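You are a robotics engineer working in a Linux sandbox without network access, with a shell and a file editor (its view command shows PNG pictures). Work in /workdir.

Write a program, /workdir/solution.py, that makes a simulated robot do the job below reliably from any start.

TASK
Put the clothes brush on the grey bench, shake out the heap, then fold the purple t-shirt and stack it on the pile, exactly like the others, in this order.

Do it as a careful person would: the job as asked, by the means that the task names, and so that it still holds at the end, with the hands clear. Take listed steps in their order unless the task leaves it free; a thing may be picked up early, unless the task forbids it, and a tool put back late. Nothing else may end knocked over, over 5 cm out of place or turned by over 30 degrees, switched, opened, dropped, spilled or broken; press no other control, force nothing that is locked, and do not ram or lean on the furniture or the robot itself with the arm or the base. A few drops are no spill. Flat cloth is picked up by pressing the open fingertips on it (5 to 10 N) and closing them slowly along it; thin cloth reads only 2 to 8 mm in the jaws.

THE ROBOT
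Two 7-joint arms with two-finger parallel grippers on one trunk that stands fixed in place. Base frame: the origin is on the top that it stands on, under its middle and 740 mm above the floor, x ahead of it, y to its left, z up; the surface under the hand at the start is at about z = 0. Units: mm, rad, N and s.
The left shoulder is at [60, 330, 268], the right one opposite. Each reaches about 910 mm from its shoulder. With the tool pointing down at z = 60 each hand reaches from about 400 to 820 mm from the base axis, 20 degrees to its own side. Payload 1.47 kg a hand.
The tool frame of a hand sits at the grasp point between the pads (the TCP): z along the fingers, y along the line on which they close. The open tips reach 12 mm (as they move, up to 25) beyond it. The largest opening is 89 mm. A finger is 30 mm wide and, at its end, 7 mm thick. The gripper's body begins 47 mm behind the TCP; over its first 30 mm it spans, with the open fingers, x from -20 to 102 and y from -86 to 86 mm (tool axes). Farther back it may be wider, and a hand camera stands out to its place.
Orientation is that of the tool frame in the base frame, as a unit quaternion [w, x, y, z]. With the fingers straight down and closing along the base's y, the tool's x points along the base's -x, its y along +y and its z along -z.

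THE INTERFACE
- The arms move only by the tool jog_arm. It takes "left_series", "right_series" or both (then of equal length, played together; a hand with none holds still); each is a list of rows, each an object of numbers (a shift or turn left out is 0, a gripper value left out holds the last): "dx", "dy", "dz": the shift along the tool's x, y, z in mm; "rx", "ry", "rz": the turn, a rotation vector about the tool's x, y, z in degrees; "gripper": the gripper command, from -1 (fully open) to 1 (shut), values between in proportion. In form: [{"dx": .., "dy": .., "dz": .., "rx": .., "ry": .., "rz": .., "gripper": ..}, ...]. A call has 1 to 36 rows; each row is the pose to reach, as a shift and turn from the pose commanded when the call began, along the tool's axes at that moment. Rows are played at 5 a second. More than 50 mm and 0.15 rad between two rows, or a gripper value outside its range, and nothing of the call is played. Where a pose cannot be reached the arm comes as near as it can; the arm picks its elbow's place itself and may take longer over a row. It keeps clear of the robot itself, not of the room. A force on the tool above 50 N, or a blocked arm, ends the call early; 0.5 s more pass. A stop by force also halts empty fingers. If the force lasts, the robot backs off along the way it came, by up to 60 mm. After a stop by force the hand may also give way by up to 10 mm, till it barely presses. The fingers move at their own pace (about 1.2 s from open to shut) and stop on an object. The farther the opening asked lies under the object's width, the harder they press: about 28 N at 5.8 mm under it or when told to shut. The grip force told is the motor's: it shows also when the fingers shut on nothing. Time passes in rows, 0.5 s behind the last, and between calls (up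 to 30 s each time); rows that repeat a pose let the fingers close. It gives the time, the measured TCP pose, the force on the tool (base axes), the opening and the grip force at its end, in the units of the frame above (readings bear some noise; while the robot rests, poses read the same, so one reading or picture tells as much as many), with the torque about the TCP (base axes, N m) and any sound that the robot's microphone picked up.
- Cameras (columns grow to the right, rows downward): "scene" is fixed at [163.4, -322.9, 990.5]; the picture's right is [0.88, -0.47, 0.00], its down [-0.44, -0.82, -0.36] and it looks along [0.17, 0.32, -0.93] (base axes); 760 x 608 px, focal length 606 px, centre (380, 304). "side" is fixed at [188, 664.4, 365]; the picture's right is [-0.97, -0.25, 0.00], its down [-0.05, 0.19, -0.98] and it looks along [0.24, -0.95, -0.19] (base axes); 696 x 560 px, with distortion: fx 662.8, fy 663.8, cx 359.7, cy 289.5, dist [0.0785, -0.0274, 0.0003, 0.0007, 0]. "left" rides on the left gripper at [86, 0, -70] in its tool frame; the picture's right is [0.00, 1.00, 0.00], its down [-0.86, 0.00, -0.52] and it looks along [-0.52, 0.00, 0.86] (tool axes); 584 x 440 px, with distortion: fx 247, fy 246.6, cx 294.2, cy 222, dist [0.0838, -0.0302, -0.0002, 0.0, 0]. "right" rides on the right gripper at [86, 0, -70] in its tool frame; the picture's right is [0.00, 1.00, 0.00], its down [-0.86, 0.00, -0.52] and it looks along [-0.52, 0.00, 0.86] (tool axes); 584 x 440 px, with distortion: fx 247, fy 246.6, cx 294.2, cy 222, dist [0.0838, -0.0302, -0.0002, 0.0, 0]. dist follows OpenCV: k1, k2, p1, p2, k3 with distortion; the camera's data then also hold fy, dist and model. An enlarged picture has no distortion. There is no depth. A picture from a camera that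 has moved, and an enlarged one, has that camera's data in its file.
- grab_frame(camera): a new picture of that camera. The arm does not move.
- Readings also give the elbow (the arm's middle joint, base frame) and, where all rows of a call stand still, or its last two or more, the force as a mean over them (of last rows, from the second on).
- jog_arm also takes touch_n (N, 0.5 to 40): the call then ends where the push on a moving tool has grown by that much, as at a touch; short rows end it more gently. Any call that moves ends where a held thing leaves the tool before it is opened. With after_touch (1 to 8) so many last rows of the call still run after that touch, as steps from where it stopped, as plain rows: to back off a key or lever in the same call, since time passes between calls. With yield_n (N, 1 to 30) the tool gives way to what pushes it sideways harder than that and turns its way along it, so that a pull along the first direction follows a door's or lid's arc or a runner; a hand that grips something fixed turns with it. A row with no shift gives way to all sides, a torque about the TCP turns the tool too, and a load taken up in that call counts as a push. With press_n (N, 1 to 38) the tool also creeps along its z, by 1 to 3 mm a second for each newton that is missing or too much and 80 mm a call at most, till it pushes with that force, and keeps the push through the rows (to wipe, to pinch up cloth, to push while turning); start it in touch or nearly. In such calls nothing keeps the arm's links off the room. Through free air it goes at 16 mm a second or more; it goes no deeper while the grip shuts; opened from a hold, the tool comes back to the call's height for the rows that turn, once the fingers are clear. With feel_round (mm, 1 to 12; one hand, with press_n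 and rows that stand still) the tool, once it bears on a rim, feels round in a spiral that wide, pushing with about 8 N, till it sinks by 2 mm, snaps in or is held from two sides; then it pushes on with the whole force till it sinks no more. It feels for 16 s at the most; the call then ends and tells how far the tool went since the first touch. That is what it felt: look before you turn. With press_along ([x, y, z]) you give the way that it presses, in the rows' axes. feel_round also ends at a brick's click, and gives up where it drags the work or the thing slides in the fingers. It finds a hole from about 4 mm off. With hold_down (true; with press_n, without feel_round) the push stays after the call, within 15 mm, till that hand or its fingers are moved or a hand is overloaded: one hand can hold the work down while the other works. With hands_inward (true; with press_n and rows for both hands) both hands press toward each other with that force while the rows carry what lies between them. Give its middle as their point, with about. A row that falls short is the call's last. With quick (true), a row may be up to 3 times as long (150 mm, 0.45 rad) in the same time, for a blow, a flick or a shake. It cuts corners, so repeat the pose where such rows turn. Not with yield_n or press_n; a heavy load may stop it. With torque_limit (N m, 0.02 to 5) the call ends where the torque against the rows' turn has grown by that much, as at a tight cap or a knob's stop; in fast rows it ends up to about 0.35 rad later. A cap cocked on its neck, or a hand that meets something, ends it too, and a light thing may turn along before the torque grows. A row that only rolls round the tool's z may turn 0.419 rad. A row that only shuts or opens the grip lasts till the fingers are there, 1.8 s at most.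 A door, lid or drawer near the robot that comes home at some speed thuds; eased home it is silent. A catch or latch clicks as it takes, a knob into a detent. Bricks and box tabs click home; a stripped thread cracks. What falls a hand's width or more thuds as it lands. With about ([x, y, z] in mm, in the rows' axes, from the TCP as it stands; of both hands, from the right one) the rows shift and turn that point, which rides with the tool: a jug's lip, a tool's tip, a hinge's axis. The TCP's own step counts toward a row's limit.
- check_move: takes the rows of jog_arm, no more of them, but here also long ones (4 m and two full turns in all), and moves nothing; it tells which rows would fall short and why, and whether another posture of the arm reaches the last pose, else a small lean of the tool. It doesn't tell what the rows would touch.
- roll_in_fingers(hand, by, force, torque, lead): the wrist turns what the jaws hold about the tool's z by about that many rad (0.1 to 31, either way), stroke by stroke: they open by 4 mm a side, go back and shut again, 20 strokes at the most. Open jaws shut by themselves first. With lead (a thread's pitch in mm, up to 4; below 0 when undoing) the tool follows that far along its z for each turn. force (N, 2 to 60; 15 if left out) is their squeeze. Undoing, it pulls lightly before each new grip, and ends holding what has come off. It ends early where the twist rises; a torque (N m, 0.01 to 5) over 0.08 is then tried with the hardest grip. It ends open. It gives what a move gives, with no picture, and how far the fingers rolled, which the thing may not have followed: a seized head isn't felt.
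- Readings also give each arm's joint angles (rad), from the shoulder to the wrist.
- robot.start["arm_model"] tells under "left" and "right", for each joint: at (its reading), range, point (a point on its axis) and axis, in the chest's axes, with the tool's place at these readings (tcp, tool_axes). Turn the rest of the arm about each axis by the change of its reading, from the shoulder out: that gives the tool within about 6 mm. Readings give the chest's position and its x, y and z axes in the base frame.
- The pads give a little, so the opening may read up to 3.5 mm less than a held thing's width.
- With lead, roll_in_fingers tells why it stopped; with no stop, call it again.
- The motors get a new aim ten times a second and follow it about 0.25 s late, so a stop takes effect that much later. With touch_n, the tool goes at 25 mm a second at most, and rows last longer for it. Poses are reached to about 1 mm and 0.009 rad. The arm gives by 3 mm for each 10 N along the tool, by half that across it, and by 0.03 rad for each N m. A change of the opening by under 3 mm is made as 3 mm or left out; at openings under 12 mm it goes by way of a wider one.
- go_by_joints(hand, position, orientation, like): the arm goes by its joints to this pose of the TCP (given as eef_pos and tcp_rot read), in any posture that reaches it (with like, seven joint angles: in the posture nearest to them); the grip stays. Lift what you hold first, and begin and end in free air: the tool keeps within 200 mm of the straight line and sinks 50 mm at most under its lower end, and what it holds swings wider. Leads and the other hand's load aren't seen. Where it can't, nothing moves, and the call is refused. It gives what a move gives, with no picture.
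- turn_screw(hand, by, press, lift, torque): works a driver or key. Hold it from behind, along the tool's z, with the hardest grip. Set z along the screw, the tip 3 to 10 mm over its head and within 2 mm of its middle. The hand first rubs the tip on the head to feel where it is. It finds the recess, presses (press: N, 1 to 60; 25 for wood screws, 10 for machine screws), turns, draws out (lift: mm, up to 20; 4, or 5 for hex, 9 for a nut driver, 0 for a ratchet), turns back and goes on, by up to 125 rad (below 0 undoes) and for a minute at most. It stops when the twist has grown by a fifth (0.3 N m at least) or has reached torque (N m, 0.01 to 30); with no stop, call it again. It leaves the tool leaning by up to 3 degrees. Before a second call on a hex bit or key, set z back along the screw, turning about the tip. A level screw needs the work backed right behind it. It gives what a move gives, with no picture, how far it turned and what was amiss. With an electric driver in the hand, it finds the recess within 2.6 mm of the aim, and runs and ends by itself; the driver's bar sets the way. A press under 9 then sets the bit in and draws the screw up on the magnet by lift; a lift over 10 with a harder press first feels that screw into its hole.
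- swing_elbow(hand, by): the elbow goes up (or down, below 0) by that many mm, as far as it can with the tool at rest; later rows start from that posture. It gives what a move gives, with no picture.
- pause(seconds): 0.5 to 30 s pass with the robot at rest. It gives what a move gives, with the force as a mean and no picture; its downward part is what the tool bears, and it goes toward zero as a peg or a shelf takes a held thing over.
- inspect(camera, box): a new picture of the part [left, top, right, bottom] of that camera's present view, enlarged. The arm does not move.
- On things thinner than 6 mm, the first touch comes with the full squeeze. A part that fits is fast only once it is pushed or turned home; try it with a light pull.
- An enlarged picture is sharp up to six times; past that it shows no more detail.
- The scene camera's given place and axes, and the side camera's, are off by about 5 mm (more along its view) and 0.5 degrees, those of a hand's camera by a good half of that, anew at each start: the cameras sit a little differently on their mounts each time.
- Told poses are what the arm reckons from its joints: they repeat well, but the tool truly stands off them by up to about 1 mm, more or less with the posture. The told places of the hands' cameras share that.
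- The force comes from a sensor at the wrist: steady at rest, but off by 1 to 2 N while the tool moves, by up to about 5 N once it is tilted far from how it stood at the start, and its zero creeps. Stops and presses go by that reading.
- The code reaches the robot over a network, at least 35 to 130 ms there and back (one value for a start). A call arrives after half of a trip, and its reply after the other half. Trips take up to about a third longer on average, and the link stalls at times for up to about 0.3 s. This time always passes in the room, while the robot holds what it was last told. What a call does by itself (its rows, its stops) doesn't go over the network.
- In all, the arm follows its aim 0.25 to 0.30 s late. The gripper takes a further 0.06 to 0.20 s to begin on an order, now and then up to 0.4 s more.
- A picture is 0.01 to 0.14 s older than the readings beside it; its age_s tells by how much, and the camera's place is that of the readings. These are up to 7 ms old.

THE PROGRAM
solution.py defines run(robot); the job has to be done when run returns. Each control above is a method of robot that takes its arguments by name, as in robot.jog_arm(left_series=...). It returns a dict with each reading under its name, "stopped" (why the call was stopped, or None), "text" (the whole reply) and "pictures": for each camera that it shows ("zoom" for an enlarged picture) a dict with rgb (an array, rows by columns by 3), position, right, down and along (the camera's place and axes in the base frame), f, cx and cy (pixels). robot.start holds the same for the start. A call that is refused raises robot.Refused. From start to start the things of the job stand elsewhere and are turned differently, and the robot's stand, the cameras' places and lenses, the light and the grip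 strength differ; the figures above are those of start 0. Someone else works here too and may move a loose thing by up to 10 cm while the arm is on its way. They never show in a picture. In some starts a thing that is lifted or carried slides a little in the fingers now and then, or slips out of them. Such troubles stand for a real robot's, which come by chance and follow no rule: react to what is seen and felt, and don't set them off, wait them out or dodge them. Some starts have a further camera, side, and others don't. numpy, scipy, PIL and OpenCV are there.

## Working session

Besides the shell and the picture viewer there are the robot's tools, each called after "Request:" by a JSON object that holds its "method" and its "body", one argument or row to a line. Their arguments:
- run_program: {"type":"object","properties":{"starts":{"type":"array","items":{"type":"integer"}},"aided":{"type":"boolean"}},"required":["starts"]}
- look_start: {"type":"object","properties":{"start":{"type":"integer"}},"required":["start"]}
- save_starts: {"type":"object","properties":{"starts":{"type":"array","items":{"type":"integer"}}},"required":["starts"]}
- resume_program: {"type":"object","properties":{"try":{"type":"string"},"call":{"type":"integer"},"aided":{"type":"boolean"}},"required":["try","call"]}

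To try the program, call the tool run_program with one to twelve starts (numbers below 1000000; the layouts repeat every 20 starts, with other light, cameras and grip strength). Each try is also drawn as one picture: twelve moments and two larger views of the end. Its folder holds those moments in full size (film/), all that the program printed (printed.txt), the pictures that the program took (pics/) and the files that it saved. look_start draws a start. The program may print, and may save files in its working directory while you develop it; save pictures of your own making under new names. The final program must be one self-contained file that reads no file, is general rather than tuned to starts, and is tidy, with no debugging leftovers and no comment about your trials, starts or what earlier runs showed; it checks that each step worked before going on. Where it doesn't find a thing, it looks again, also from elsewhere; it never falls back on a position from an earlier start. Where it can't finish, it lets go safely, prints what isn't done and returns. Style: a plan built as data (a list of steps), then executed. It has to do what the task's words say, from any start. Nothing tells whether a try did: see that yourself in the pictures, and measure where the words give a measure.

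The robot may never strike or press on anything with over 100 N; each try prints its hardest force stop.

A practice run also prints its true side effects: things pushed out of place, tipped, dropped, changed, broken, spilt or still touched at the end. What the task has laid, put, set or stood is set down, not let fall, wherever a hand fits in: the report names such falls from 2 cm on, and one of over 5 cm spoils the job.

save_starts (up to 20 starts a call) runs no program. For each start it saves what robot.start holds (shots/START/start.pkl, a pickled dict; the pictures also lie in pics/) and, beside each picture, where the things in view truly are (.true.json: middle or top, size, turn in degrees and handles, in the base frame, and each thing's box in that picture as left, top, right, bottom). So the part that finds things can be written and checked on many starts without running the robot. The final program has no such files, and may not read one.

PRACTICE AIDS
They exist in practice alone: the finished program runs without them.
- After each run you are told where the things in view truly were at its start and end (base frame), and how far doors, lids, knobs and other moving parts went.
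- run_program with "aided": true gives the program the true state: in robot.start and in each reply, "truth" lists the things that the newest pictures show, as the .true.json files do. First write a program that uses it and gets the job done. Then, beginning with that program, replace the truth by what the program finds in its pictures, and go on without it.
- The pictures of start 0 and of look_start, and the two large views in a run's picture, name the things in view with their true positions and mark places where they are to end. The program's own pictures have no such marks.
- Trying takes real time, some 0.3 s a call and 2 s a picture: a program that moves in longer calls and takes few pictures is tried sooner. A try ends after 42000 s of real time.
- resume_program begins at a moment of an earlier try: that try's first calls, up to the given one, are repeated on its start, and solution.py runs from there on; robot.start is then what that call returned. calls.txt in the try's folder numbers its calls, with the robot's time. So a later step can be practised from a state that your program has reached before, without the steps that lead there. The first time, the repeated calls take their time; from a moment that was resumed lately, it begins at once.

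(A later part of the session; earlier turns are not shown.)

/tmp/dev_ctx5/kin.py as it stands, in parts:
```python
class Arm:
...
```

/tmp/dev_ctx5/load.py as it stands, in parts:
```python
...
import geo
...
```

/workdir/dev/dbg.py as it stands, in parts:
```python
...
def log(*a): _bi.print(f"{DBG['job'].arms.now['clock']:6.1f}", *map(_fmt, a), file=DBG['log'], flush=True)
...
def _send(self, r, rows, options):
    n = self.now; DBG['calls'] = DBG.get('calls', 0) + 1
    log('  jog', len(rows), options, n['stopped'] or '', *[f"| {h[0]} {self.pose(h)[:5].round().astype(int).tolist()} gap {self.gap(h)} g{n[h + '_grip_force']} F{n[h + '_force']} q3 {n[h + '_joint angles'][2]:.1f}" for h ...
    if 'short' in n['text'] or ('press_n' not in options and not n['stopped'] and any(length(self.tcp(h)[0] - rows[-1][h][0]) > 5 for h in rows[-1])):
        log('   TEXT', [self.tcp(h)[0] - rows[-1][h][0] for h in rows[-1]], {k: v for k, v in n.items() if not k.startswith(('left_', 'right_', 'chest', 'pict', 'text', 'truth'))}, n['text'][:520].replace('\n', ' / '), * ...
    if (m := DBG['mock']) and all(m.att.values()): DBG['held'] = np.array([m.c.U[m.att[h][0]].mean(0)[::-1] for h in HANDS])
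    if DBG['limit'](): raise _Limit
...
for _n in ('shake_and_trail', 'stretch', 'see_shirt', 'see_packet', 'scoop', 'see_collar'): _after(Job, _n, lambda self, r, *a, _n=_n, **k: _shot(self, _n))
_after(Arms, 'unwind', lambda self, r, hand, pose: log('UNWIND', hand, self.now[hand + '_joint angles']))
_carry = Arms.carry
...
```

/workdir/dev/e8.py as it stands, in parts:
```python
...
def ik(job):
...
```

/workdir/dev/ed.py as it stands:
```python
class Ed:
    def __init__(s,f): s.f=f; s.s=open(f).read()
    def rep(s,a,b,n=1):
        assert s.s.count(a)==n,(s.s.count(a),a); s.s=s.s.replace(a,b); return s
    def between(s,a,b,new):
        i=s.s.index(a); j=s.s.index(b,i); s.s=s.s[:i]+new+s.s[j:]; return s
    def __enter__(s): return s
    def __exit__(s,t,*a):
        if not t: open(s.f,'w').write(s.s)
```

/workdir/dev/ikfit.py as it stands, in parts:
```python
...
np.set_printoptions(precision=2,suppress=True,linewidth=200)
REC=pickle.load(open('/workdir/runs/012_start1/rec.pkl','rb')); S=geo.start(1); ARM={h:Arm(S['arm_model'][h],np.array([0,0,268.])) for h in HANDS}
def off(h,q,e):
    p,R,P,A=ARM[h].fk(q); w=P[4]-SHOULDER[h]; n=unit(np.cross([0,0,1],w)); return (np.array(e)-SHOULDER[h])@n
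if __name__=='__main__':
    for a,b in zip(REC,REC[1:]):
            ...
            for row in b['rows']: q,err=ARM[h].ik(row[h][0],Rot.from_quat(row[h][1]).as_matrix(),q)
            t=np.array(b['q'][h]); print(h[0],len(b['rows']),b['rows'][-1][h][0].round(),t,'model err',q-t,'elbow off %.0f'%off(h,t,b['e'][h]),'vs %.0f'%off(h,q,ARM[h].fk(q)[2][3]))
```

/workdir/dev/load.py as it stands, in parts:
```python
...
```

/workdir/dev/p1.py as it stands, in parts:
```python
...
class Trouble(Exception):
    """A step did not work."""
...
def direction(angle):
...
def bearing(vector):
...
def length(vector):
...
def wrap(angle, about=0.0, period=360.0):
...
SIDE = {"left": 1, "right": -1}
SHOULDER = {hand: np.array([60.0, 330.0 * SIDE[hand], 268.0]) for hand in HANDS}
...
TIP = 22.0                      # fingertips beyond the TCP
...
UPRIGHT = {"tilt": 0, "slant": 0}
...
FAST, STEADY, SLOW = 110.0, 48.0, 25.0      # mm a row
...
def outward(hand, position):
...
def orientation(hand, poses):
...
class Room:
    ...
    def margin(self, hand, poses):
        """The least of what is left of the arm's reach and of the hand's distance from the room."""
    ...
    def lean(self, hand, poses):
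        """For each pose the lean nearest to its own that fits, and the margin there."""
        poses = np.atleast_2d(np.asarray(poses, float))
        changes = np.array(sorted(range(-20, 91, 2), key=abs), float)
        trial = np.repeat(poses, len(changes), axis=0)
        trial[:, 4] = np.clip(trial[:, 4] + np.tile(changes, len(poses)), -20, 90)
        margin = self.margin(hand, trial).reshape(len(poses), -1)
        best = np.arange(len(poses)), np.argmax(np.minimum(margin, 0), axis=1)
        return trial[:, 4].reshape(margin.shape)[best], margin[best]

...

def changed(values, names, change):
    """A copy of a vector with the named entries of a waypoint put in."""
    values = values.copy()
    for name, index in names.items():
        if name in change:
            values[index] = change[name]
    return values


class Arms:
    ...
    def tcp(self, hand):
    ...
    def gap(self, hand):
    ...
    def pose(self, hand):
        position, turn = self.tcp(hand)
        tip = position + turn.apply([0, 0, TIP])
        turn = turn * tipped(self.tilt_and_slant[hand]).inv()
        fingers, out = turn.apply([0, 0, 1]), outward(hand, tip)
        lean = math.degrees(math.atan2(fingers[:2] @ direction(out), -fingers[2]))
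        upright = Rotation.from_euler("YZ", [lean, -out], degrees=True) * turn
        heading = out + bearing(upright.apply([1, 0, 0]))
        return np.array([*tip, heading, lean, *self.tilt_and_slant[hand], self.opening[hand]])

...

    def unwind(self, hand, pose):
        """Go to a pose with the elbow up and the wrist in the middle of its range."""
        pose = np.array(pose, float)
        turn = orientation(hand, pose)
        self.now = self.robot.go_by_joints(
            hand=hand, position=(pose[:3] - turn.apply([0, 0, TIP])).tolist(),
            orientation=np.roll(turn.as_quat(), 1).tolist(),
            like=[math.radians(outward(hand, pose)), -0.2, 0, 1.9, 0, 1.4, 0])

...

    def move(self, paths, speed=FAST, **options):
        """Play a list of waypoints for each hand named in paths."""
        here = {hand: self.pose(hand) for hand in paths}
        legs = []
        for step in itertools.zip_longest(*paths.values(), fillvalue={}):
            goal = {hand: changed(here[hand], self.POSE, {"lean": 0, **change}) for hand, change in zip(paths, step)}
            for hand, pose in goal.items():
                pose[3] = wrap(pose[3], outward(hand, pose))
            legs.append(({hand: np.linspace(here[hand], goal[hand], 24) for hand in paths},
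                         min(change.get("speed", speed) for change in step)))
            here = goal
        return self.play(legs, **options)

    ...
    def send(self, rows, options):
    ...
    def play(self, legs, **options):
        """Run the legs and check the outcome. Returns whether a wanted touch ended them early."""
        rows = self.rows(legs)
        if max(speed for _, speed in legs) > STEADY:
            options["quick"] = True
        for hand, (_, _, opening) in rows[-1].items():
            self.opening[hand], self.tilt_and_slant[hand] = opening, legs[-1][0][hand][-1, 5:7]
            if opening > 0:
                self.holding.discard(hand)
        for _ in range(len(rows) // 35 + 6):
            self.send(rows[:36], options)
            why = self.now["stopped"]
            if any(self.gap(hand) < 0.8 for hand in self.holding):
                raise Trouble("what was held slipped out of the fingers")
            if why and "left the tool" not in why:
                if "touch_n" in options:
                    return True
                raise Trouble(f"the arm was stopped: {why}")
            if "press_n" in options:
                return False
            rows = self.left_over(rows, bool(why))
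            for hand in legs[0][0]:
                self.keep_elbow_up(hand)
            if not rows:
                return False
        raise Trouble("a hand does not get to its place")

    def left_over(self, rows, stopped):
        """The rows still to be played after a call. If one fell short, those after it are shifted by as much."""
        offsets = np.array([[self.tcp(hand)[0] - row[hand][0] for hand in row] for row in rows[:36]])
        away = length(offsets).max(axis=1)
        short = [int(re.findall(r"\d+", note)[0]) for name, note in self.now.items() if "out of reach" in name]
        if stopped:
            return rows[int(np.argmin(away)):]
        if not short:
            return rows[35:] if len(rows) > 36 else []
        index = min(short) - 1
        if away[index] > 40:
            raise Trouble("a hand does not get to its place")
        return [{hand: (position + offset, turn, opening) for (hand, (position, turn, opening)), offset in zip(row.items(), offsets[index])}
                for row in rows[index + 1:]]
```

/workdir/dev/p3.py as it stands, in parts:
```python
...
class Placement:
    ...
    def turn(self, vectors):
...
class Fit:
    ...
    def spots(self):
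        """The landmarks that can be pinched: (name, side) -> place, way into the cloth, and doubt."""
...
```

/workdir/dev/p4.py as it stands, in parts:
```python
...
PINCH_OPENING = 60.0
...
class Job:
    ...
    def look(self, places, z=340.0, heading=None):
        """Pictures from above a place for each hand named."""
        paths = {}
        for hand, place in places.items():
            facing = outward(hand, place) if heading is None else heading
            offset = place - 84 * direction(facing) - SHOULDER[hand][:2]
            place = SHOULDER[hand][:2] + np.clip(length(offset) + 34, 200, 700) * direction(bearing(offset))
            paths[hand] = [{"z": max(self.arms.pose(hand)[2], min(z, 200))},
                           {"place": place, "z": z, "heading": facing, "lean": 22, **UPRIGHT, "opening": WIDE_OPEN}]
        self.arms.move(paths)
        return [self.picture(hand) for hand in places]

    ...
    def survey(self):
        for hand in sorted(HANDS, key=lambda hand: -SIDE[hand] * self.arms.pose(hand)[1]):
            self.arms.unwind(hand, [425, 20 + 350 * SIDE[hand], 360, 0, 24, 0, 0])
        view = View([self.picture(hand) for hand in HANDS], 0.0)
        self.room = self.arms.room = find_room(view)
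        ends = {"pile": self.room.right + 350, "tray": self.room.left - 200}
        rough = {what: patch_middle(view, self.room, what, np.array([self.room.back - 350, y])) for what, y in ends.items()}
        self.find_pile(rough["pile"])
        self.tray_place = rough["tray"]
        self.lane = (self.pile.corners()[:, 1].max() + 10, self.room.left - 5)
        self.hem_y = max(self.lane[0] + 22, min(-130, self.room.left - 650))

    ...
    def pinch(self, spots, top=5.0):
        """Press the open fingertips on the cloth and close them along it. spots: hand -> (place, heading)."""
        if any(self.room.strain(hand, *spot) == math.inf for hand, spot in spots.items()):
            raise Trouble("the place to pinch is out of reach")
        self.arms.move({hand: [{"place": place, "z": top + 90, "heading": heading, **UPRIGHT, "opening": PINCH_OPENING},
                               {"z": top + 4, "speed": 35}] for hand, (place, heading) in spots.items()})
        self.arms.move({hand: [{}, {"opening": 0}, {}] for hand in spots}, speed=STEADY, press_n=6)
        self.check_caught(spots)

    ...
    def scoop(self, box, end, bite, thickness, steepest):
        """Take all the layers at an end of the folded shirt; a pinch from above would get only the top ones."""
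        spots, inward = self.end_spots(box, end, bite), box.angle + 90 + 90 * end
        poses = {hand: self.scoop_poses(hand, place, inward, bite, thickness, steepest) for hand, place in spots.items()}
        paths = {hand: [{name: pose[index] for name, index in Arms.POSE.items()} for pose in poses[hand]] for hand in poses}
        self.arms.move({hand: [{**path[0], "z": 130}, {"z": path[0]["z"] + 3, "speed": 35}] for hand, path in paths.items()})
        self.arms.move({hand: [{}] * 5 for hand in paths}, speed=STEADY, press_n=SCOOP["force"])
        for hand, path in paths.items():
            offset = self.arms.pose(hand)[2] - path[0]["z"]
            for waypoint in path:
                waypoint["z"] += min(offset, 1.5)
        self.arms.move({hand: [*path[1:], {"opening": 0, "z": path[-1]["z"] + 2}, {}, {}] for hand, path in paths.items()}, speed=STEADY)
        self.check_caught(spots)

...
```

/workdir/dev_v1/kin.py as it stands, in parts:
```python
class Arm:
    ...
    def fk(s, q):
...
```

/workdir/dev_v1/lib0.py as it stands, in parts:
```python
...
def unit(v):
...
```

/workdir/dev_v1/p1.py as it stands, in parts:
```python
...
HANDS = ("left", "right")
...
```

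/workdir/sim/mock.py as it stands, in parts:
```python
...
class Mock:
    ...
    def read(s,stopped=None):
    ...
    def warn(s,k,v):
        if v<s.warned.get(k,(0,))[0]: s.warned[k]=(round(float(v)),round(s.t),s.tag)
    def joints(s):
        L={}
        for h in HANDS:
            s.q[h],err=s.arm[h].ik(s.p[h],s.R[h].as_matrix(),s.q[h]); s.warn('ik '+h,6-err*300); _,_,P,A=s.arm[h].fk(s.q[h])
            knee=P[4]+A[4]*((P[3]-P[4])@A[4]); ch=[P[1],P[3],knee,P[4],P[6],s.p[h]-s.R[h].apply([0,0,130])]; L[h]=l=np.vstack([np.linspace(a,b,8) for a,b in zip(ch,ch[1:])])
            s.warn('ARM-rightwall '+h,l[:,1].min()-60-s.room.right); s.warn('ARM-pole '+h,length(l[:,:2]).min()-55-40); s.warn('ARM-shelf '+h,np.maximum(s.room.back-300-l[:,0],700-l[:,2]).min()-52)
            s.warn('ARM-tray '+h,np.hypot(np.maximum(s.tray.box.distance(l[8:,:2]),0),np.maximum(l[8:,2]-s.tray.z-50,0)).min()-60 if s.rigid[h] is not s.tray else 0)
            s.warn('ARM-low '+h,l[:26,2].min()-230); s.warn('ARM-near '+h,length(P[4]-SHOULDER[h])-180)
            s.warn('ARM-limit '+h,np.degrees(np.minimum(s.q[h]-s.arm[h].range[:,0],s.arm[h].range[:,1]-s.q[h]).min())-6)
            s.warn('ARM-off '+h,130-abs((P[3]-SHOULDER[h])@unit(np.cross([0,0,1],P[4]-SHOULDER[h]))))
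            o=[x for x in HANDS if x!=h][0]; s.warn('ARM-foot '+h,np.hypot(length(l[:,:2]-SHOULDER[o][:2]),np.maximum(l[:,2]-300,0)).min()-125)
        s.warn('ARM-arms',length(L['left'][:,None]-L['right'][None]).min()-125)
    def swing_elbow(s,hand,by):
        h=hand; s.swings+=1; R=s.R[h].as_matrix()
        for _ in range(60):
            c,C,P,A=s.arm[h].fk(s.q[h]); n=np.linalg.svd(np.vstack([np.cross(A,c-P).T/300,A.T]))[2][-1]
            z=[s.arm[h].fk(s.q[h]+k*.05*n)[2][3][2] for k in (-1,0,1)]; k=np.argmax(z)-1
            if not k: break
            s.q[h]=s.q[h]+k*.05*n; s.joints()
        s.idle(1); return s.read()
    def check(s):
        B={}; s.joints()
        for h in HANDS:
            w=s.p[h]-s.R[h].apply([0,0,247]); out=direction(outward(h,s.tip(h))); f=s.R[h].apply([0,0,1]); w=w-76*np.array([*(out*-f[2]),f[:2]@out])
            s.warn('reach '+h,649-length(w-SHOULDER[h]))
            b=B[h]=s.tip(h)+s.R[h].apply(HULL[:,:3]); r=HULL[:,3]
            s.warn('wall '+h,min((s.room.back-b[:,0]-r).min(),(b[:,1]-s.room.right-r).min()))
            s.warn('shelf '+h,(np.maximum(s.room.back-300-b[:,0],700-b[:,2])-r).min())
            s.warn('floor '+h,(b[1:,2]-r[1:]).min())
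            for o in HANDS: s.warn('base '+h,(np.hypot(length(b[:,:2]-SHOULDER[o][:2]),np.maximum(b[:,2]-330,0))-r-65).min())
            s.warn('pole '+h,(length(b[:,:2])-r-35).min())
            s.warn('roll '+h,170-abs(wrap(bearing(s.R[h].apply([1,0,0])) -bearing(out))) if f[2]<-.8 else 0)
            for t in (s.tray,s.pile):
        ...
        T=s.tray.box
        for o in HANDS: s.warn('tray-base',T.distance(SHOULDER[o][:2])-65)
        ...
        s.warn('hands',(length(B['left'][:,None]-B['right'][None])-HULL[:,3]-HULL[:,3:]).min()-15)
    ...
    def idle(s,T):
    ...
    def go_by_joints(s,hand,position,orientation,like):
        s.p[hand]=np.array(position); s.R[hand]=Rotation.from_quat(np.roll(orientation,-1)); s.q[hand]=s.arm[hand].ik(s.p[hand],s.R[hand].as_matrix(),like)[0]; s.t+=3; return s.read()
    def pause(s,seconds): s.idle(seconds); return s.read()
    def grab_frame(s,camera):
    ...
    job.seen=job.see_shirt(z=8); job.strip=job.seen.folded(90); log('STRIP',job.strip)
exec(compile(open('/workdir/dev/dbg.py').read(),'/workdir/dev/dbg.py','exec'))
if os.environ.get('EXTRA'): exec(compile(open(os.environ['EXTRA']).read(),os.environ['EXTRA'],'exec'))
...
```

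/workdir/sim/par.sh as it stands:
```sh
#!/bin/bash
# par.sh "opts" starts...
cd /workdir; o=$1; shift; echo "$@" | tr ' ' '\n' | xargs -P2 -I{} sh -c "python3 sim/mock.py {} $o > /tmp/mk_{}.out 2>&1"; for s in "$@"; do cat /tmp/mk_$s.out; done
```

```bash
cd /workdir && python3 - <<'E'
exec(open('/workdir/dev/ikfit.py').read().split("if __name__")[0])
for run in ('012_start1','012_start17'):
  REC=pickle.load(open(f'/workdir/runs/{run}/rec.pkl','rb'))
  for a,b in zip(REC,REC[1:]):
    if b['kind']=='swing':
        for h in HANDS:
            if np.abs(np.subtract(a['q'][h],b['q'][h])).max()>.02: print(h,np.array(a['q'][h]),np.array(a['e'][h]),'off %.0f'%off(h,a['q'][h],a['e'][h]),'->',np.array(b['q'][h]),np.array(b['e'][h]),'off %.0f'%off(h,b['q'][h],b['e'][h]), 'dt %.1f'%(b['t']-a['t']))
E
grep -n "make room" -A22 /tmp/mk/6/log.txt | cut -c1-200 | head -40
```

```text
left [-0.04 -0.68 -0.55  2.25 -0.33  1.5  -0.45] [-90.  352.1 524. ] off 133 -> [-0.41 -0.58 -0.3   2.27 -0.16  1.44 -0.63] [-54.9 297.  540.9] off 66 dt 1.2
left [-0.41 -0.8  -0.22  2.52 -0.16  1.4  -0.53] [-103.9  270.9  510.1] off 73 -> [ 0.29 -1.05 -0.64  2.48 -0.55  1.6  -0.08] [-154.  428.  450.] off 230 dt 1.4
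left [ 0.29 -1.05 -0.64  2.48 -0.55  1.6  -0.08] [-154.  428.  450.] off 230 -> [-0.28 -0.81 -0.3   2.52 -0.22  1.42 -0.46] [-116.  295.  505.] off 103 dt 1.4
right [-0.03 -0.69 -0.57  2.27 -0.34  1.48 -0.46] [ -93.  -354.   521.9] off -137 -> [-0.33 -0.6  -0.35  2.28 -0.19  1.43 -0.61] [ -64.  -306.5  537.9] off -80 dt 1.2
right [-0.33 -0.6  -0.35  2.28 -0.19  1.43 -0.61] [ -64.  -306.5  537.9] off -80 -> [-0.59 -0.56 -0.17  2.29 -0.08  1.41 -0.72] [ -38.1 -274.   543.1] off -36 dt 1.1
right [-0.63 -0.76 -0.06  2.52 -0.03  1.38 -0.67] [ -73.8 -236.   516.1] off -19 -> [ 0.26 -1.02 -0.63  2.48 -0.52  1.57 -0.11] [-151.9 -418.8  457.1] off -222 dt 1.5
right [ 0.26 -1.02 -0.63  2.48 -0.52  1.57 -0.11] [-151.9 -418.8  457.1] off -222 -> [-0.44 -0.78 -0.19  2.52 -0.13  1.39 -0.56] [ -95.9 -267.1  512.8] off -63 dt 1.5
left [-0.03 -0.69 -0.55  2.27 -0.34  1.49 -0.45] [-93.1 353.  522. ] off 136 -> [-0.4  -0.59 -0.3   2.28 -0.17  1.43 -0.63] [-57.7 296.9 538.9] off 68 dt 1.2
left [-0.42 -0.79 -0.21  2.53 -0.15  1.39 -0.54] [-101.   271.   510.9] off 72 -> [ 0.28 -1.04 -0.64  2.49 -0.53  1.58 -0.09] [-152.9  423.1  453.1] off 226 dt 1.5
left [ 0.28 -1.04 -0.64  2.49 -0.53  1.58 -0.09] [-152.9  423.1  453.1] off 226 -> [-0.35 -0.8  -0.26  2.52 -0.18  1.4  -0.5 ] [-108.   283.1  508.8] off 87 dt 1.4
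right [-0.03 -0.69 -0.56  2.26 -0.34  1.49 -0.46] [ -92.  -353.9  523. ] off -136 -> [-0.33 -0.6  -0.35  2.27 -0.2   1.44 -0.6 ] [ -63.9 -306.9  538.2] off -80 dt 1.2
right [-0.33 -0.6  -0.35  2.27 -0.2   1.44 -0.6 ] [ -63.9 -306.9  538.2] off -80 -> [-0.58 -0.56 -0.17  2.28 -0.09  1.42 -0.71] [ -39.  -275.1  542.8] off -36 dt 1.1
right [-0.65 -0.75 -0.04  2.52 -0.02  1.37 -0.68] [ -69.1 -233.9  518.9] off -12 -> [ 0.24 -0.99 -0.63  2.49 -0.51  1.55 -0.13] [-149.  -413.1  462.8] off -216 dt 1.7
right [ 0.24 -0.99 -0.63  2.49 -0.51  1.55 -0.13] [-149.  -413.1  462.8] off -216 -> [-0.65 -0.75 -0.04  2.52 -0.02  1.37 -0.68] [ -69.1 -233.8  519.1] off -12 dt 1.6
26:  36.5 ===== make room real 0 min
27-  38.3   jog 4 {quick: True}  | r [300, -560, 310, -44, 0] gap 89.0 g0.0 F[0.0, 0.0, 0.0] q3 -0.4
28-  39.3 > find (tray, left, [441.2, 330.0], (310.0, 230.0), ((94.0, method), (50.0, function))) 
29-  40.9   jog 5 {quick: True}  | l [391, 330, 340, 0, 22] gap 89.0 g0.0 F[0.0, 0.0, 0.0] q3 0.3
30-  41.9 < find (Box([443.6, 334.6], (311.3, 230.7), -9.5), 50.0)
31-  41.9 > carry_tray (Box([443.6, 334.6], (310.0, 230.0), -9.5), Box([25.0, -590.0], (310.0, 230.0), -90.0)) 
32-  43.9   jog 5 {quick: True}  | l [270, 590, 310, 51, 0] gap 89.0 g0.0 F[0.0, 0.0, 0.0] q3 -0.4
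33-  44.9 > grasp (right, [425.3, 225.1], -9.5, 16.0, 45, (0.8, 8)) 
34-  49.7   jog 21 {}  | r [425, 225, 61, -10, 0] gap 45.0 g0.0 F[0.0, 0.0, 0.0] q3 2.3
35-  53.4   jog 10 {touch_n: 6}  | r [425, 225, 16, -10, 0] gap 45.0 g0.0 F[0.0, 0.0, 0.0] q3 3.0
36-  55.4   jog 6 {}  | r [425, 225, 16, -10, 0] gap 2.8 g28.0 F[0.0, 0.0, 0.0] q3 3.0
37-  63.2   jog 36 {}  | r [164, -674, 148, -70, 0] gap 2.8 g28.0 F[0.0, 0.0, 0.0] q3 2.0
38-  66.7   jog 9 {}  | r [-86, -590, 120, -90, 0] gap 2.8 g28.0 F[0.0, 0.0, 0.0] q3 2.3
39-  69.1   jog 4 {}  | r [-86, -590, 34, -90, 0] gap 2.8 g28.0 F[0.0, 0.0, 0.0] q3 1.6
40-  72.4   jog 11 {touch_n: 2} touch | r [-86, -590, 13, -90, 0] gap 2.8 g28.0 F[0.0, 0.0, 0.0] q3 1.6
41-  75.4   jog 11 {}  | r [-86, -590, 126, -90, 0] gap 45.0 g0.0 F[0.0, 0.0, 0.0] q3 2.3
42-  77.4   jog 2 {quick: True}  | l [270, 590, 310, 51, 0] gap 89.0 g0.0 F[0.0, 0.0, 0.0] q3 -0.0
43-  77.4 > find (tray, right, [25.0, -590.0], (310.0, 230.0), ((94.0, method), (50.0, function))) 
44-  79.1   jog 5 {quick: True}  | r [32, -540, 340, -98, 22] gap 89.0 g0.0 F[0.0, 0.0, 0.0] q3 2.9
45-  80.1 < find (Box([29.1, -587.6], (311.3, 231.2), -89.5), 50.0)
46-  80.1 ===== discard real 0 min
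47-  82.8   jog 9 {quick: True}  | l [414, 402, 340, 0, 22] gap 89.0 g0.0 F[0.0, 0.0, 0.0] q3 0.2 | r [404, 40, 340, 0, 22] gap 89.0 g0.0 F[0.0, 0.0, 0.0] q3 2.9
48-  85.8   jog 4 {quick: True}  | l [279, 485, 340, 0, 22] gap 89.0 g0.0 F[0.0, 0.0, 0.0] q3 -0.1 | r [270, -27, 340, 0, 22] gap 89.0 g0.0 F[0.0, 0.0, 0.0] q3 3.0
```

```bash
cd /workdir && python3 - <<'E'
import sys; sys.path.insert(0,'dev')
from ed import Ed
with Ed('dev/p1.py') as e:
    e.between("        turn = orientation(hand, pose)\n        self.now = self.robot.go_by_joints(","    def move(",'''        turn, out = orientation(hand, pose), outward(hand, pose)
        self.now = self.robot.go_by_joints(
            hand=hand, position=(pose[:3] - turn.apply([0, 0, TIP])).tolist(), orientation=np.roll(turn.as_quat(), 1).tolist(),
            like=[-SIDE[hand] * math.radians(out), -0.2, 0, 1.9, 0, 1.4, SIDE[hand] * math.radians(wrap(pose[3] - out))])

    def keep_elbow_up(self, hand):
        """The elbow creeps sideways from move to move, and would meet the wall or the other arm in the end."""
        pose = self.pose(hand)
        aside = abs((self.now[hand + "_elbow"] - SHOULDER[hand])[:2] @ direction(outward(hand, pose) + 90))
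        if aside > 40 and pose[2] > 145 and hand not in self.holding:
            with contextlib.suppress(self.robot.Refused):
                self.unwind(hand, pose)

''')
with Ed('sim/mock.py') as e:
    e.between("        s.p[hand]=np.array(position);","    def pause(",'''        h=hand; R=Rotation.from_quat(np.roll(orientation,-1)); q0=s.q[h]; q1=s.arm[h].ik(np.array(position),R.as_matrix(),like)[0]; s.swings+=1; p0=s.p[h]
        for q in np.linspace(q0,q1,10):
            c,C,_,_=s.arm[h].fk(q); s.q[h]=q; s.p[h]=c; s.R[h]=Rotation.from_matrix(C)
            if s.t>7: s.check(); s.warn('stray '+h,40-length(c-p0))
        s.p[h]=np.array(position); s.R[h]=R; s.idle(2); return s.read()
''')
    e.rep("s.warn('ARM-off '+h,130-","s.warn('ARM-off '+h,200-")
    e.rep("        if v<s.warned.get(k,(0,))[0]: s.warned[k]=(round(float(v)),round(s.t),s.tag)","        k=k.replace(' left',' L').replace(' right',' R')+'@'+s.tag[:9]\n        if v<s.warned.get(k,(-1,))[0]: s.warned[k]=(round(float(v)),round(s.t))")
E
time EXTRA=/workdir/dev/e7.py sim/par.sh "lim=200" 0 3 4 7 8 12 16 19 | sed -e "s/FAIL edges.*awake//; s/'//g"
```

```text
0 []  7s t 260 pics 25 swings 22 12s {ARM-pole R@discard: (-76, 81), ARM-off R@discard: (-73, 77), stray R@discard: (-154, 81), ARM-arms@hem: (-24, 172), ARM-off R@hem: (-73, 176), stray R@hem: (-169, 177), ARM-off L@hem: (-1, 180), stray L@hem: (-237, 180), ARM-pole R@stack: (-82, 185), shelf R@stack: (-17, 198), ARM-shelf R@stack: (-3, 198), ARM-low L@stack: (-20, 205), ARM-off L@stack: (-11, 212), stray L@stack: (-6, 213), ARM-off R@put the t: (-58, 222), ARM-pole R@put the t: (-54, 222)}
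3 []  6s t 260 pics 25 swings 22 13s {shelf L@look over: (-6, 6), shelf R@look over: (-6, 11), ARM-off L@make room: (-12, 41), ARM-pole R@make room: (-51, 57), ARM-pole R@discard: (-85, 81), ARM-off R@discard: (-24, 81), stray R@discard: (-212, 81), shelf R@discard: (-6, 81), ARM-off L@discard: (-89, 93), ARM-pole L@discard: (-88, 93), stray R@first: (-5, 108), ARM-off R@hem: (-76, 175), stray R@hem: (-171, 175), ARM-off L@hem: (-25, 179), stray L@hem: (-241, 179), ARM-off R@stack: (-24, 183), ARM-pole R@stack: (-85, 192), shelf R@stack: (-24, 196), ARM-shelf R@stack: (-12, 197), ARM-off R@put the t: (-77, 220), ARM-pole R@put the t: (-56, 221), stray R@put the t: (-171, 250)}
4 []  7s t 236 pics 25 swings 18 13s {shelf L@look over: (-6, 6), shelf R@look over: (-6, 11), ARM-pole L@make room: (-57, 47), ARM-pole L@discard: (-14, 72), ARM-rightwall R@discard: (-51, 81), ARM-off R@discard: (-17, 81), cloth on tray@discard: (-2, 94), ARM-off L@hem: (-13, 167), stray L@hem: (-242, 167), ARM-pole R@stack: (-88, 177), ARM-rightwall R@stack: (-87, 184), ARM-off R@stack: (-31, 183), shelf R@stack: (-29, 184), shelf L@stack: (-30, 186), ARM-shelf L@stack: (-16, 186), hands@stack: (-94, 195), ARM-low R@stack: (-45, 192), ARM-arms@stack: (-28, 195), stray R@stack: (-218, 195), ARM-pole L@put the t: (-52, 210), ARM-off L@put the t: (-6, 210)}
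7 []  6s t 248 pics 23 swings 22 12s {shelf L@look over: (-6, 6), shelf R@look over: (-6, 11), ARM-pole R@make room: (-51, 57), ARM-pole R@discard: (-85, 83), base R@discard: (-3, 80), stray R@discard: (-176, 83), ARM-off R@discard: (-44, 83), shelf R@discard: (-8, 83), ARM-off L@discard: (-54, 94), ARM-pole L@discard: (-54, 100), shelf L@discard: (-19, 101), stray R@first: (-3, 113), shelf L@first: (-6, 123), shelf R@first: (-5, 123), ARM-pole R@hem: (-89, 163), ARM-off L@hem: (-11, 169), stray L@hem: (-241, 169), ARM-pole R@stack: (-78, 175), ARM-off R@stack: (-37, 184), shelf R@stack: (-26, 186), ARM-low R@stack: (-93, 193), ARM-limit R@stack: (-6, 192), ik R@stack: (-23, 192), hands@stack: (-75, 196), stray R@stack: (-250, 196), ARM-arms@stack: (-56, 196), floor R@stack: (-1, 196), ARM-off R@put the t: (-70, 210), ARM-pole R@put the t: (-66, 233)}
8 []  6s t 234 pics 25 swings 18 12s {ARM-pole L@make room: (-51, 64), ARM-off R@discard: (-9, 80), ARM-off R@hem: (-58, 141), stray R@hem: (-236, 141), ARM-arms@hem: (-2, 160), ARM-off L@hem: (-15, 168), stray L@hem: (-242, 168), ARM-off R@stack: (-22, 171), ARM-pole R@stack: (-85, 180), shelf R@stack: (-22, 185), ARM-shelf R@stack: (-9, 186), ARM-pole L@put the t: (-52, 206), ARM-off L@put the t: (-6, 205)}
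12 []  7s t 265 pics 25 swings 22 13s {shelf L@look over: (-6, 6), shelf R@look over: (-6, 11), ARM-off L@make room: (-44, 42), ARM-pole R@make room: (-19, 55), ARM-pole R@discard: (-90, 82), ARM-off R@discard: (-60, 78), stray R@discard: (-84, 82), shelf L@discard: (-8, 100), shelf L@first: (-7, 122), shelf R@first: (-7, 122), ARM-low L@second: (-91, 140), ARM-off R@hem: (-72, 179), ARM-pole L@hem: (-27, 162), ARM-arms@hem: (-83, 177), hands@hem: (-65, 167), ARM-low L@hem: (-1, 166), ARM-limit L@hem: (-4, 176), stray R@hem: (-169, 180), stray L@hem: (-235, 184), ARM-pole R@stack: (-72, 189), shelf R@stack: (-23, 201), ARM-shelf R@stack: (-11, 202), ARM-arms@stack: (-53, 207), ARM-low L@stack: (-34, 212), ARM-off L@stack: (-30, 219), stray L@stack: (-19, 220), ARM-pole R@put the t: (-49, 227), ARM-off R@put the t: (-3, 227), ARM-off L@put the t: (-37, 258)}
16 []  6s t 237 pics 25 swings 17 13s {shelf L@look over: (-6, 6), shelf R@look over: (-6, 11), ARM-pole L@make room: (-38, 70), ARM-rightwall R@discard: (-51, 82), ARM-off R@discard: (-16, 81), shelf L@discard: (-10, 91), ARM-arms@hem: (-8, 162), ARM-off L@hem: (-27, 167), ARM-pole R@stack: (-88, 177), ARM-rightwall R@stack: (-96, 192), ARM-off R@stack: (-63, 191), shelf L@stack: (-39, 184), ARM-shelf L@stack: (-23, 184), shelf R@stack: (-21, 185), hands@stack: (-46, 195), ARM-low R@stack: (-16, 193), stray R@stack: (-198, 195), ARM-pole L@put the t: (-52, 211), ARM-off L@put the t: (-6, 211)}
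19 []  6s t 259 pics 25 swings 22 13s {ARM-off R@discard: (-72, 77), ARM-pole R@discard: (-86, 81), stray R@discard: (-126, 81), ARM-pole L@hem: (-27, 159), ARM-arms@hem: (-83, 175), hands@hem: (-65, 165), ARM-low L@hem: (-1, 164), ARM-limit L@hem: (-4, 174), stray L@hem: (-235, 180), ARM-pole R@stack: (-53, 185), ARM-off R@stack: (-35, 195), ARM-limit R@stack: (-6, 197), shelf R@stack: (-13, 198), ARM-low R@stack: (-96, 203), ARM-low L@stack: (-102, 205), reach L@stack: (-30, 205), ik L@stack: (-15, 205), stray R@stack: (-269, 207), hands@stack: (-46, 207), ARM-off L@stack: (-10, 212), stray L@stack: (-6, 212), ARM-pole R@put the t: (-53, 222), ARM-off R@put the t: (-51, 221)}
real	0m53.788s
user	1m42.451s
sys	0m2.199s
```

```bash
cd /workdir && python3 - <<'E'
import sys; sys.path.insert(0,'dev')
from ed import Ed
with Ed('dev/p1.py') as e:
    e.rep("""        if aside > 40 and pose[2] > 145 and hand not in self.holding:""","""        if aside > (80 if hand in self.holding else 40) and pose[2] > 110:""")
    e.between("        for _ in range(len(rows) // 35 + 6):","    def left_over",'''        for _ in range(len(rows) // 35 + 10):
            count = self.one_call(rows)
            self.send(rows[:count], options)
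            why = self.now["stopped"]
            if any(self.gap(hand) < 0.8 for hand in self.holding):
                raise Trouble("what was held slipped out of the fingers")
            if why and "left the tool" not in why:
                if "touch_n" in options:
                    return True
                raise Trouble(f"the arm was stopped: {why}")
            if "press_n" in options:
                return False
            rows = self.left_over(rows, count, bool(why))
            for hand in legs[0][0]:
                self.keep_elbow_up(hand)
            if not rows:
                return False
        raise Trouble("a hand does not get to its place")

    def one_call(self, rows):
        """How many rows to play at once: a wide sweep is broken up, to see to the elbows on the way."""
        sweeps = np.max([np.abs(outward(hand, [row[hand][0] for row in rows]) - outward(hand, self.tcp(hand)[0])) for hand in rows[0]], axis=0)
        return min(36, len(rows) if sweeps.max() < 60 else int(np.argmax(sweeps > 38)) + 1)

''')
    e.rep("def left_over(self, rows, stopped):","def left_over(self, rows, count, stopped):")
    e.rep("for row in rows[:36]])\n        away","for row in rows[:count]])\n        away")
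    e.rep("            return rows[35:] if len(rows) > 36 else []","            return rows[count - 1:] if len(rows) > count else []")
    e.rep("""        pose = self.pose(hand)
        aside = abs((self.now[hand + "_elbow"] - SHOULDER[hand])[:2] @ direction(outward(hand, pose) + 90))
""","""        position, turn = self.tcp(hand)
        aside = abs((self.now[hand + "_elbow"] - SHOULDER[hand])[:2] @ direction(outward(hand, position - turn.apply([0, 0, 150])) + 90))
""")
    e.rep("and pose[2] > 110:","and position[2] > 130:")
    e.rep("                self.unwind(hand, pose)\n","                self.unwind(hand, position, turn)\n")
    e.between("    def unwind(self, hand, pose):","    def keep_elbow_up",'''    def unwind(self, hand, position, turn):
        """Go to a pose of the TCP with the elbow up and the wrist in the middle of its range."""
        out = outward(hand, position - turn.apply([0, 0, 150]))
        roll = wrap(bearing(turn.apply([0, 1, 0])) + 90 - out)
        self.now = self.robot.go_by_joints(
            hand=hand, position=position.tolist(), orientation=np.roll(turn.as_quat(), 1).tolist(),
            like=[-SIDE[hand] * math.radians(out), -0.2, 0, 1.9, 0, 1.4, SIDE[hand] * math.radians(roll)])

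''')
with Ed('dev/p4.py') as e:
    e.rep("""            self.arms.unwind(hand, [425, 20 + 350 * SIDE[hand], 360, 0, 24, 0, 0])
""","""            pose = np.array([415, 20 + 350 * SIDE[hand], 375, 0, 24, 0, 0.0])
            self.arms.unwind(hand, pose[:3], orientation(hand, pose))
""")
    e.rep("""        self.arms.move({hand: [{"place": place, "z": top + 90, "heading": heading, **UPRIGHT, "opening": PINCH_OPENING},
                               {"z": top + 4, "speed": 35}] for hand, (place, heading) in spots.items()})
""","""        self.arms.move({hand: [{"place": place, "z": top + 130, "heading": heading, **UPRIGHT, "opening": PINCH_OPENING}]
                        for hand, (place, heading) in spots.items()})
        self.arms.move(dict.fromkeys(spots, [{"z": top + 4}]), speed=STEADY)
""")
    e.rep("""        self.arms.move({hand: [{**path[0], "z": 130}, {"z": path[0]["z"] + 3, "speed": 35}] for hand, path in paths.items()})
""","""        self.arms.move({hand: [{**path[0], "z": 135}] for hand, path in paths.items()})
        self.arms.move({hand: [{"z": path[0]["z"] + 6}] for hand, path in paths.items()}, speed=STEADY)
""")
with Ed('dev/dbg.py') as e:
    e.rep("lambda self, r, hand, pose: log('UNWIND'","lambda self, r, hand, *a: log('UNWIND'")
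E
time EXTRA=/workdir/dev/e7.py sim/par.sh "lim=200" 0 3 4 7 8 12 16 19 | sed -e "s/FAIL edges.*awake//; s/'//g"
```

```text
0 []  10s t 321 pics 25 swings 42 14s {ARM-pole R@discard: (-74, 86), ARM-off R@discard: (-75, 86), ARM-arms@hem: (-1, 211), shelf R@stack: (-17, 249), ARM-shelf R@stack: (-4, 250), ARM-low L@stack: (-17, 256), ARM-off R@put the t: (-10, 271), ARM-pole R@put the t: (-42, 271)}
3 []  13s t 331 pics 25 swings 45 17s {ARM-off L@make room: (-11, 41), ARM-off R@discard: (-76, 91), ARM-pole R@discard: (-74, 88), base R@discard: (-5, 88), ARM-off L@discard: (-73, 111), shelf R@stack: (-22, 259), ARM-shelf R@stack: (-12, 259), ARM-off R@put the t: (-19, 279), ARM-pole R@put the t: (-51, 281)}
4 []  11s t 276 pics 25 swings 32 16s {ARM-pole L@make room: (-57, 47), shelf L@discard: (-1, 105), ARM-rightwall R@hem: (-12, 164), ARM-rightwall R@stack: (-97, 221), ARM-off R@stack: (-12, 221), shelf R@stack: (-35, 224), ARM-shelf R@stack: (-33, 224), shelf L@stack: (-30, 223), ARM-shelf L@stack: (-16, 223), hands@stack: (-13, 227), ARM-pole L@put the t: (-52, 251), ARM-off L@put the t: (-6, 250)}
7 []  11s t 319 pics 23 swings 46 14s {base R@discard: (-13, 90), ARM-pole R@discard: (-86, 90), ARM-off R@discard: (-20, 96), ARM-off L@discard: (-53, 114), shelf L@discard: (-10, 124), shelf L@first: (-6, 152), shelf R@first: (-5, 152), ARM-off L@first: (-39, 154), ARM-off R@stack: (-15, 241), shelf R@stack: (-26, 245), ARM-shelf R@stack: (-14, 245), ARM-pole R@put the t: (-49, 269)}
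8 []  8s t 284 pics 25 swings 36 13s {shelf R@stack: (-22, 231), ARM-shelf R@stack: (-10, 231), ARM-pole L@put the t: (-52, 255), ARM-off L@put the t: (-6, 255)}
12 []  12s t 344 pics 25 swings 48 18s {ARM-pole R@discard: (-73, 97), ARM-off R@discard: (-70, 102), shelf L@discard: (-8, 129), shelf L@first: (-7, 160), shelf R@first: (-7, 160), ARM-low L@second: (-91, 181), ARM-arms@hem: (-71, 227), hands@hem: (-65, 217), shelf R@stack: (-23, 267), ARM-shelf R@stack: (-12, 267), ARM-arms@stack: (-11, 272), ARM-low L@stack: (-33, 278), ARM-pole R@put the t: (-31, 294)}
16 []  7s t 270 pics 25 swings 28 14s {shelf L@discard: (-10, 100), ARM-rightwall R@hem: (-44, 159), ARM-rightwall R@stack: (-77, 217), shelf L@stack: (-39, 216), ARM-shelf L@stack: (-23, 217), shelf R@stack: (-21, 218), ARM-shelf R@stack: (-4, 218), hands@stack: (-18, 219), ARM-pole L@put the t: (-52, 244), ARM-off L@put the t: (-6, 244)}
19 []  13s t 330 pics 25 swings 45 16s {ARM-pole R@discard: (-69, 90), ARM-off R@discard: (-75, 90), ARM-arms@hem: (-71, 215), hands@hem: (-65, 204), shelf R@stack: (-13, 255), ARM-low L@stack: (-102, 261), reach L@stack: (-30, 262), ik L@stack: (-15, 262), ARM-off R@put the t: (-15, 278), ARM-pole R@put the t: (-38, 278)}
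real	1m5.798s
user	2m1.183s
sys	0m2.023s
```

```bash
cd /workdir && sed -i "s/ q3 {n\[h + '_joint angles'\]\[2\]:.1f}/ e{np.round(n[h + '_elbow']).astype(int).tolist()}/" dev/dbg.py && EXTRA=/workdir/dev/e7.py sim/par.sh "lim=200" 0 4 >/dev/null; cut_(){ sed -e 's/ gap [0-9.]* g[0-9.]* F\[[^]]*\]//g' | cut -c1-170; }; awk '$1>78 && $1<100' /tmp/mk/0/log.txt | cut_; echo; awk '($1>152 && $1<168)|| ($1>200 && $1<230)' /tmp/mk/4/log.txt | cut_
```

```text
  80.1   jog 11 {}  | r [-101, -590, 126, -90, 0] e[104, -259, 554]
  81.1   jog 2 {quick: True}  | l [270, 590, 310, 51, 0] e[2, 258, 551]
  81.1 > find (tray, right, [10.0, -590.0], (310.0, 230.0), ((94.0, method), (50.0, function))) 
  82.8   jog 5 {quick: True}  | r [19, -541, 340, -101, 22] e[194, -96, 395]
  84.8 UNWIND right (-1.8, -1.3, 0.0, 2.6, 0.0, 1.4, 0.0)
  84.8 < find (Box([9.6, -583.8], (312.5, 230.8), -90.0), 50.0)
  84.8 ===== discard real 0 min
  86.5   jog 4 {quick: True}  | l [325, 511, 319, 37, 6] e[-33, 233, 534] | r [143, -401, 340, -72, 6] e[53, -51, 370]
  88.5 UNWIND right (-0.7, -1.3, 0.0, 2.5, 0.0, 1.9, 0.6)
  89.5   jog 2 {quick: True}  | l [351, 472, 323, 30, 9] e[-47, 230, 527] | r [204, -333, 340, -58, 9] e[-160, -170, 388]
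  91.5 UNWIND left (-0.5, -0.7, 0.0, 2.3, 0.0, 1.3, 0.1)
  93.5 UNWIND right (-0.0, -1.3, 0.0, 2.5, 0.0, 1.8, 1.0)
  95.2   jog 5 {quick: True}  | l [462, 311, 340, 0, 22] e[-59, 297, 539] | r [456, -48, 340, 0, 22] e[13, -329, 562]
  97.2   jog 4 {quick: True}  | l [332, 390, 340, 0, 22] e[-159, 272, 462] | r [325, -116, 340, 0, 22] e[-115, -378, 504]
  99.2 UNWIND right (0.7, -0.8, 0.0, 2.5, 0.0, 1.1, 0.7)

 152.7   jog 7 {press_n: 6}  | l [588, 639, 0, 90, 0] e[252, 468, 449] | r [520, 142, 0, 90, 0] e[242, -142, 410]
 157.7   jog 21 {}  | l [332, 639, 130, 90, 0] e[80, 348, 564] | r [400, 142, 130, 90, 0] e[162, -190, 510]
 159.8   jog 7 {quick: True}  | l [405, 664, 340, 0, 22] e[29, 302, 563] | r [394, 285, 340, 0, 22] e[137, -164, 503]
 159.8 ===== hem real 0 min
 162.0   jog 5 {quick: True}  | l [270, 590, 310, 51, 0] e[1, 262, 552]
 162.0 > find (pile, right, [376.3, -88.8], (340.0, 276.0), ((44.0, function))) 
 163.8   jog 6 {quick: True}  | r [337, -119, 340, 37, 22] e[-17, -490, 507]
 165.8 UNWIND right (0.7, -0.8, 0.0, 2.4, 0.0, 1.1, 0.0)
 165.8 < find (Box([368.5, -90.2], (340.4, 276.4), 11.0), 44.0)
 165.8 > scoop (Box([308.0, 448.1], (665, 275), 90.0), -1, 38.0, 7.0, 9.0) 
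 165.8 > end_spots (Box([308.0, 448.1], (665, 275), 90.0), -1, 38.0) 
 165.8 < end_spots {left: [412.5, 153.6], right: [203.5, 153.6]}
 167.4   jog 3 {quick: True}  | l [355, 311, 205, 20, 1] e[-59, 239, 525] | r [257, 27, 217, 15, 7] e[-4, -360, 557]
 201.3 UNWIND left (0.6, -1.0, 0.0, 2.4, 0.0, 1.3, 0.0)
 201.3 ===== stack real 0 min
 201.3 > scoop (Box([351.7, 80.4], (362.0, 280.0), 93.6), 1, 52.0, 14.0, 24.0) 
 201.3 > end_spots (Box([351.7, 80.4], (362.0, 280.0), 93.6), 1, 52.0) 
 201.3 < end_spots {left: [451.2, 203.8], right: [237.8, 188.6]}
 202.6   jog 2 {quick: True}  | l [353, 197, 292, -20, 14] e[-92, 414, 510] | r [279, -182, 252, -8, 5] e[-126, -297, 498]
 204.6 UNWIND right (0.6, -0.7, 0.0, 2.5, -0.0, 1.4, 0.8)
 206.3   jog 5 {quick: True}  | l [449, 238, 135, 4, 0] e[64, 343, 565] | r [236, 223, 135, 4, 0] e[160, -146, 480]
 208.3 UNWIND right (1.3, 0.6, 0.0, 1.4, -0.1, 1.3, 1.2)
 209.5   jog 3 {}  | l [449, 238, 9, 4, 0] e[152, 301, 549] | r [236, 223, 9, 4, 0] e[126, -102, 448]
 212.5   jog 5 {press_n: 4.0}  | l [449, 238, 6, 4, 0] e[156, 299, 548] | r [236, 223, 6, 4, 0] e[127, -101, 446]
 215.7   jog 13 {}  | l [451, 213, 12, 4, 0] e[162, 306, 547] | r [237, 198, 12, 4, 0] e[125, -77, 411]
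 223.6   jog 36 {}  | l [313, -4, 393, 87, 1] e[128, 276, 553] | r [304, -218, 395, 87, -13] e[139, -425, 539]
 225.6 UNWIND right (0.3, -0.1, -0.0, 1.6, 0.1, 2.2, -1.1)
 229.0   jog 14 {}  | l [176, -19, 375, 78, 0] e[60, 306, 565] | r [219, -228, 375, 101, -4] e[-24, -364, 552]
```

```bash
cd /workdir && python3 - <<'E'
import sys; sys.path.insert(0,'dev')
from ed import Ed
with Ed('dev/p1.py') as e:
    e.rep("""        if aside > (80 if hand in self.holding else 40) and position[2] > 130:
            with contextlib.suppress(self.robot.Refused):
                self.unwind(hand, position, turn)
""","""        with contextlib.suppress(self.robot.Refused):
            if aside > 40 and position[2] > 130 and hand not in self.holding:
                self.unwind(hand, position, turn)
            elif aside > 90:
                self.now = self.robot.swing_elbow(hand=hand, by=200)
""")
    e.between("        sweeps = np.max([","    def left_over",'''        sweeps = 0
        for hand in rows[0]:
            positions, turns, _ = zip((*self.tcp(hand), 0), *(row[hand] for row in rows))
            out = outward(hand, positions)
            roll = np.unwrap(bearing(Rotation.concatenate(turns).apply([0, 1, 0])), period=360) - out
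            sweeps = np.maximum(sweeps, np.abs(out - out[0]) + np.abs(roll - roll[0]) / 2)
        return min(36, len(rows) if sweeps.max() < 75 else max(2, int(np.argmax(sweeps > 45))))

''')
    e.rep("""            legs.append(({hand: np.linspace(here[hand], goal[hand], 24) for hand in paths},""","""            legs.append(({hand: round_the_shoulder(hand, np.linspace(here[hand], goal[hand], 24)) for hand in paths},""")
    e.rep("def changed(values, names, change):",'''def round_the_shoulder(hand, poses):
    """A straight run of poses, bent outward where it cuts close to the arm's own shoulder."""
    offsets = poses[:, :2] - SHOULDER[hand][:2]
    radii = length(offsets)
    least = np.minimum(np.linspace(radii[0], radii[-1], len(poses)), 330)
    poses[:, :2] += offsets * np.maximum(least / radii - 1, 0)[:, None]
    return poses


def changed(values, names, change):''')
    e.rep("""        best = np.arange(len(poses)), np.argmax(np.minimum(margin, 0), axis=1)
""","""        margin[np.ix_(poses[:, 2] > 200, changes < 0)] = -math.inf
        best = np.arange(len(poses)), np.argmax(np.minimum(margin, 0), axis=1)
""")
with Ed('dev/p4.py') as e:
    e.rep("np.clip(length(offset) + 34, 200, 700)","np.clip(length(offset) + 34, 340, 700)")
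with Ed('sim/mock.py') as e:
    e.between("        for _ in range(60):\n            c,C,P,A=s.arm[h].fk","        s.idle(1); return s.read()","""        off=lambda q:(lambda P:abs((P[3]-SHOULDER[h])@unit(np.cross([0,0,1],P[4]-SHOULDER[h]))))(s.arm[h].fk(q)[2])
        for _ in range(60):
            c,C,P,A=s.arm[h].fk(s.q[h]); n=np.linalg.svd(np.vstack([np.cross(A,c-P).T/300,A.T]))[2][-1]
            k=np.argmin([off(s.q[h]+k*.05*n) for k in (-1,0,1)])-1
            if not k or off(s.q[h])<70: break
            s.q[h]=s.q[h]+k*.05*n; s.joints()
""")
    e.rep("l[:,1].min()-60-s.room.right","l[:,1].min()-75-s.room.right")
    e.rep("700-l[:,2]).min()-52","715-l[:,2]).min()-52"); e.rep("700-b[:,2])-r","715-b[:,2])-r")
E
time EXTRA=/workdir/dev/e7.py sim/par.sh "lim=200" 0 3 4 7 8 12 16 19 | sed -e "s/FAIL edges.*awake//; s/'//g"; cut_(){ sed -e 's/ gap [0-9.]* g[0-9.]* F\[[^]]*\]//g' | cut -c1-170; }; grep -A14 "===== hem" /tmp/mk/19/log.txt | cut_
```

```text
0 []  12s t 322 pics 25 swings 43 14s {ARM-low L@stack: (-15, 257)}
3 []  13s t 349 pics 25 swings 55 18s {ARM-off R@stack: (-22, 265)}
4 []  10s t 272 pics 25 swings 31 14s {cloth on tray@discard: (-2, 108), ARM-rightwall R@hem: (-28, 162), ARM-rightwall R@stack: (-106, 221), ARM-off R@stack: (-6, 221)}
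7 []  8s t 334 pics 23 swings 55 13s {shelf L@discard: (-2, 125), ARM-off R@stack: (-37, 248)}
8 []  10s t 349 pics 39 swings 50 17s {ARM-off R@stack: (-10, 252)}
    could not make room: the tray is not in sight
    could not put the tray back: the tray is not in sight
12 []  10s t 334 pics 25 swings 48 13s {ARM-low L@second: (-91, 170), ARM-arms@hem: (-65, 220), hands@hem: (-65, 208), ARM-arms@stack: (-6, 262), ARM-low L@stack: (-33, 267)}
16 []  7s t 270 pics 25 swings 29 12s {ARM-rightwall R@hem: (-36, 156), ARM-rightwall R@stack: (-107, 215), ARM-off R@stack: (-10, 215)}
19 []  13s t 325 pics 25 swings 44 15s {ARM-arms@hem: (-66, 213), hands@hem: (-65, 202), ARM-low L@stack: (-102, 259), reach L@stack: (-29, 260), ik L@stack: (-15, 260)}
 179.1 ===== hem real 0 min
 181.5   jog 6 {quick: True}  | l [270, 590, 310, 51, 0] e[-39, 297, 547]
 183.5 UNWIND left (-0.9, -0.5, 0.0, 2.2, -0.0, 1.4, 0.0)
 183.5 > find (pile, right, [350.8, -559.0], (340.0, 276.0), ((44.0, function))) 
 185.4   jog 6 {quick: True}  | r [366, -454, 340, -30, 18] e[-120, -358, 504]
 187.4 UNWIND right (-0.4, -0.8, 0.0, 2.4, 0.0, 1.2, 0.1)
 188.4   jog 2 {quick: True}  | r [327, -540, 340, -38, 22] e[-100, -248, 505]
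 188.4 < find (Box([343.0, -557.1], (344.1, 279.6), -12.0), 44.0)
 188.4 > scoop (Box([403.0, 73.0], (665, 275), 90.0), -1, 38.0, 7.0, 9.0) 
 188.4 > end_spots (Box([403.0, 73.0], (665, 275), 90.0), -1, 38.0) 
 188.4 < end_spots {left: [507.5, -221.5], right: [298.5, -221.5]}
 189.7   jog 2 {quick: True}  | l [376, 425, 272, 39, -15] e[-30, 234, 535] | r [342, -488, 296, -26, 18] e[-109, -265, 505]
 191.7 UNWIND left (-0.3, -0.6, 0.0, 2.4, -0.1, 1.3, 0.5)
 193.0   jog 3 {quick: True}  | l [375, 230, 235, 29, -7] e[-72, 303, 533] | r [351, -426, 252, -13, 13] e[-112, -286, 507]
 195.0 UNWIND left (0.4, -0.6, 0.1, 2.5, -0.2, 1.1, 1.0)
real	1m2.612s
user	1m57.334s
sys	0m1.940s
```

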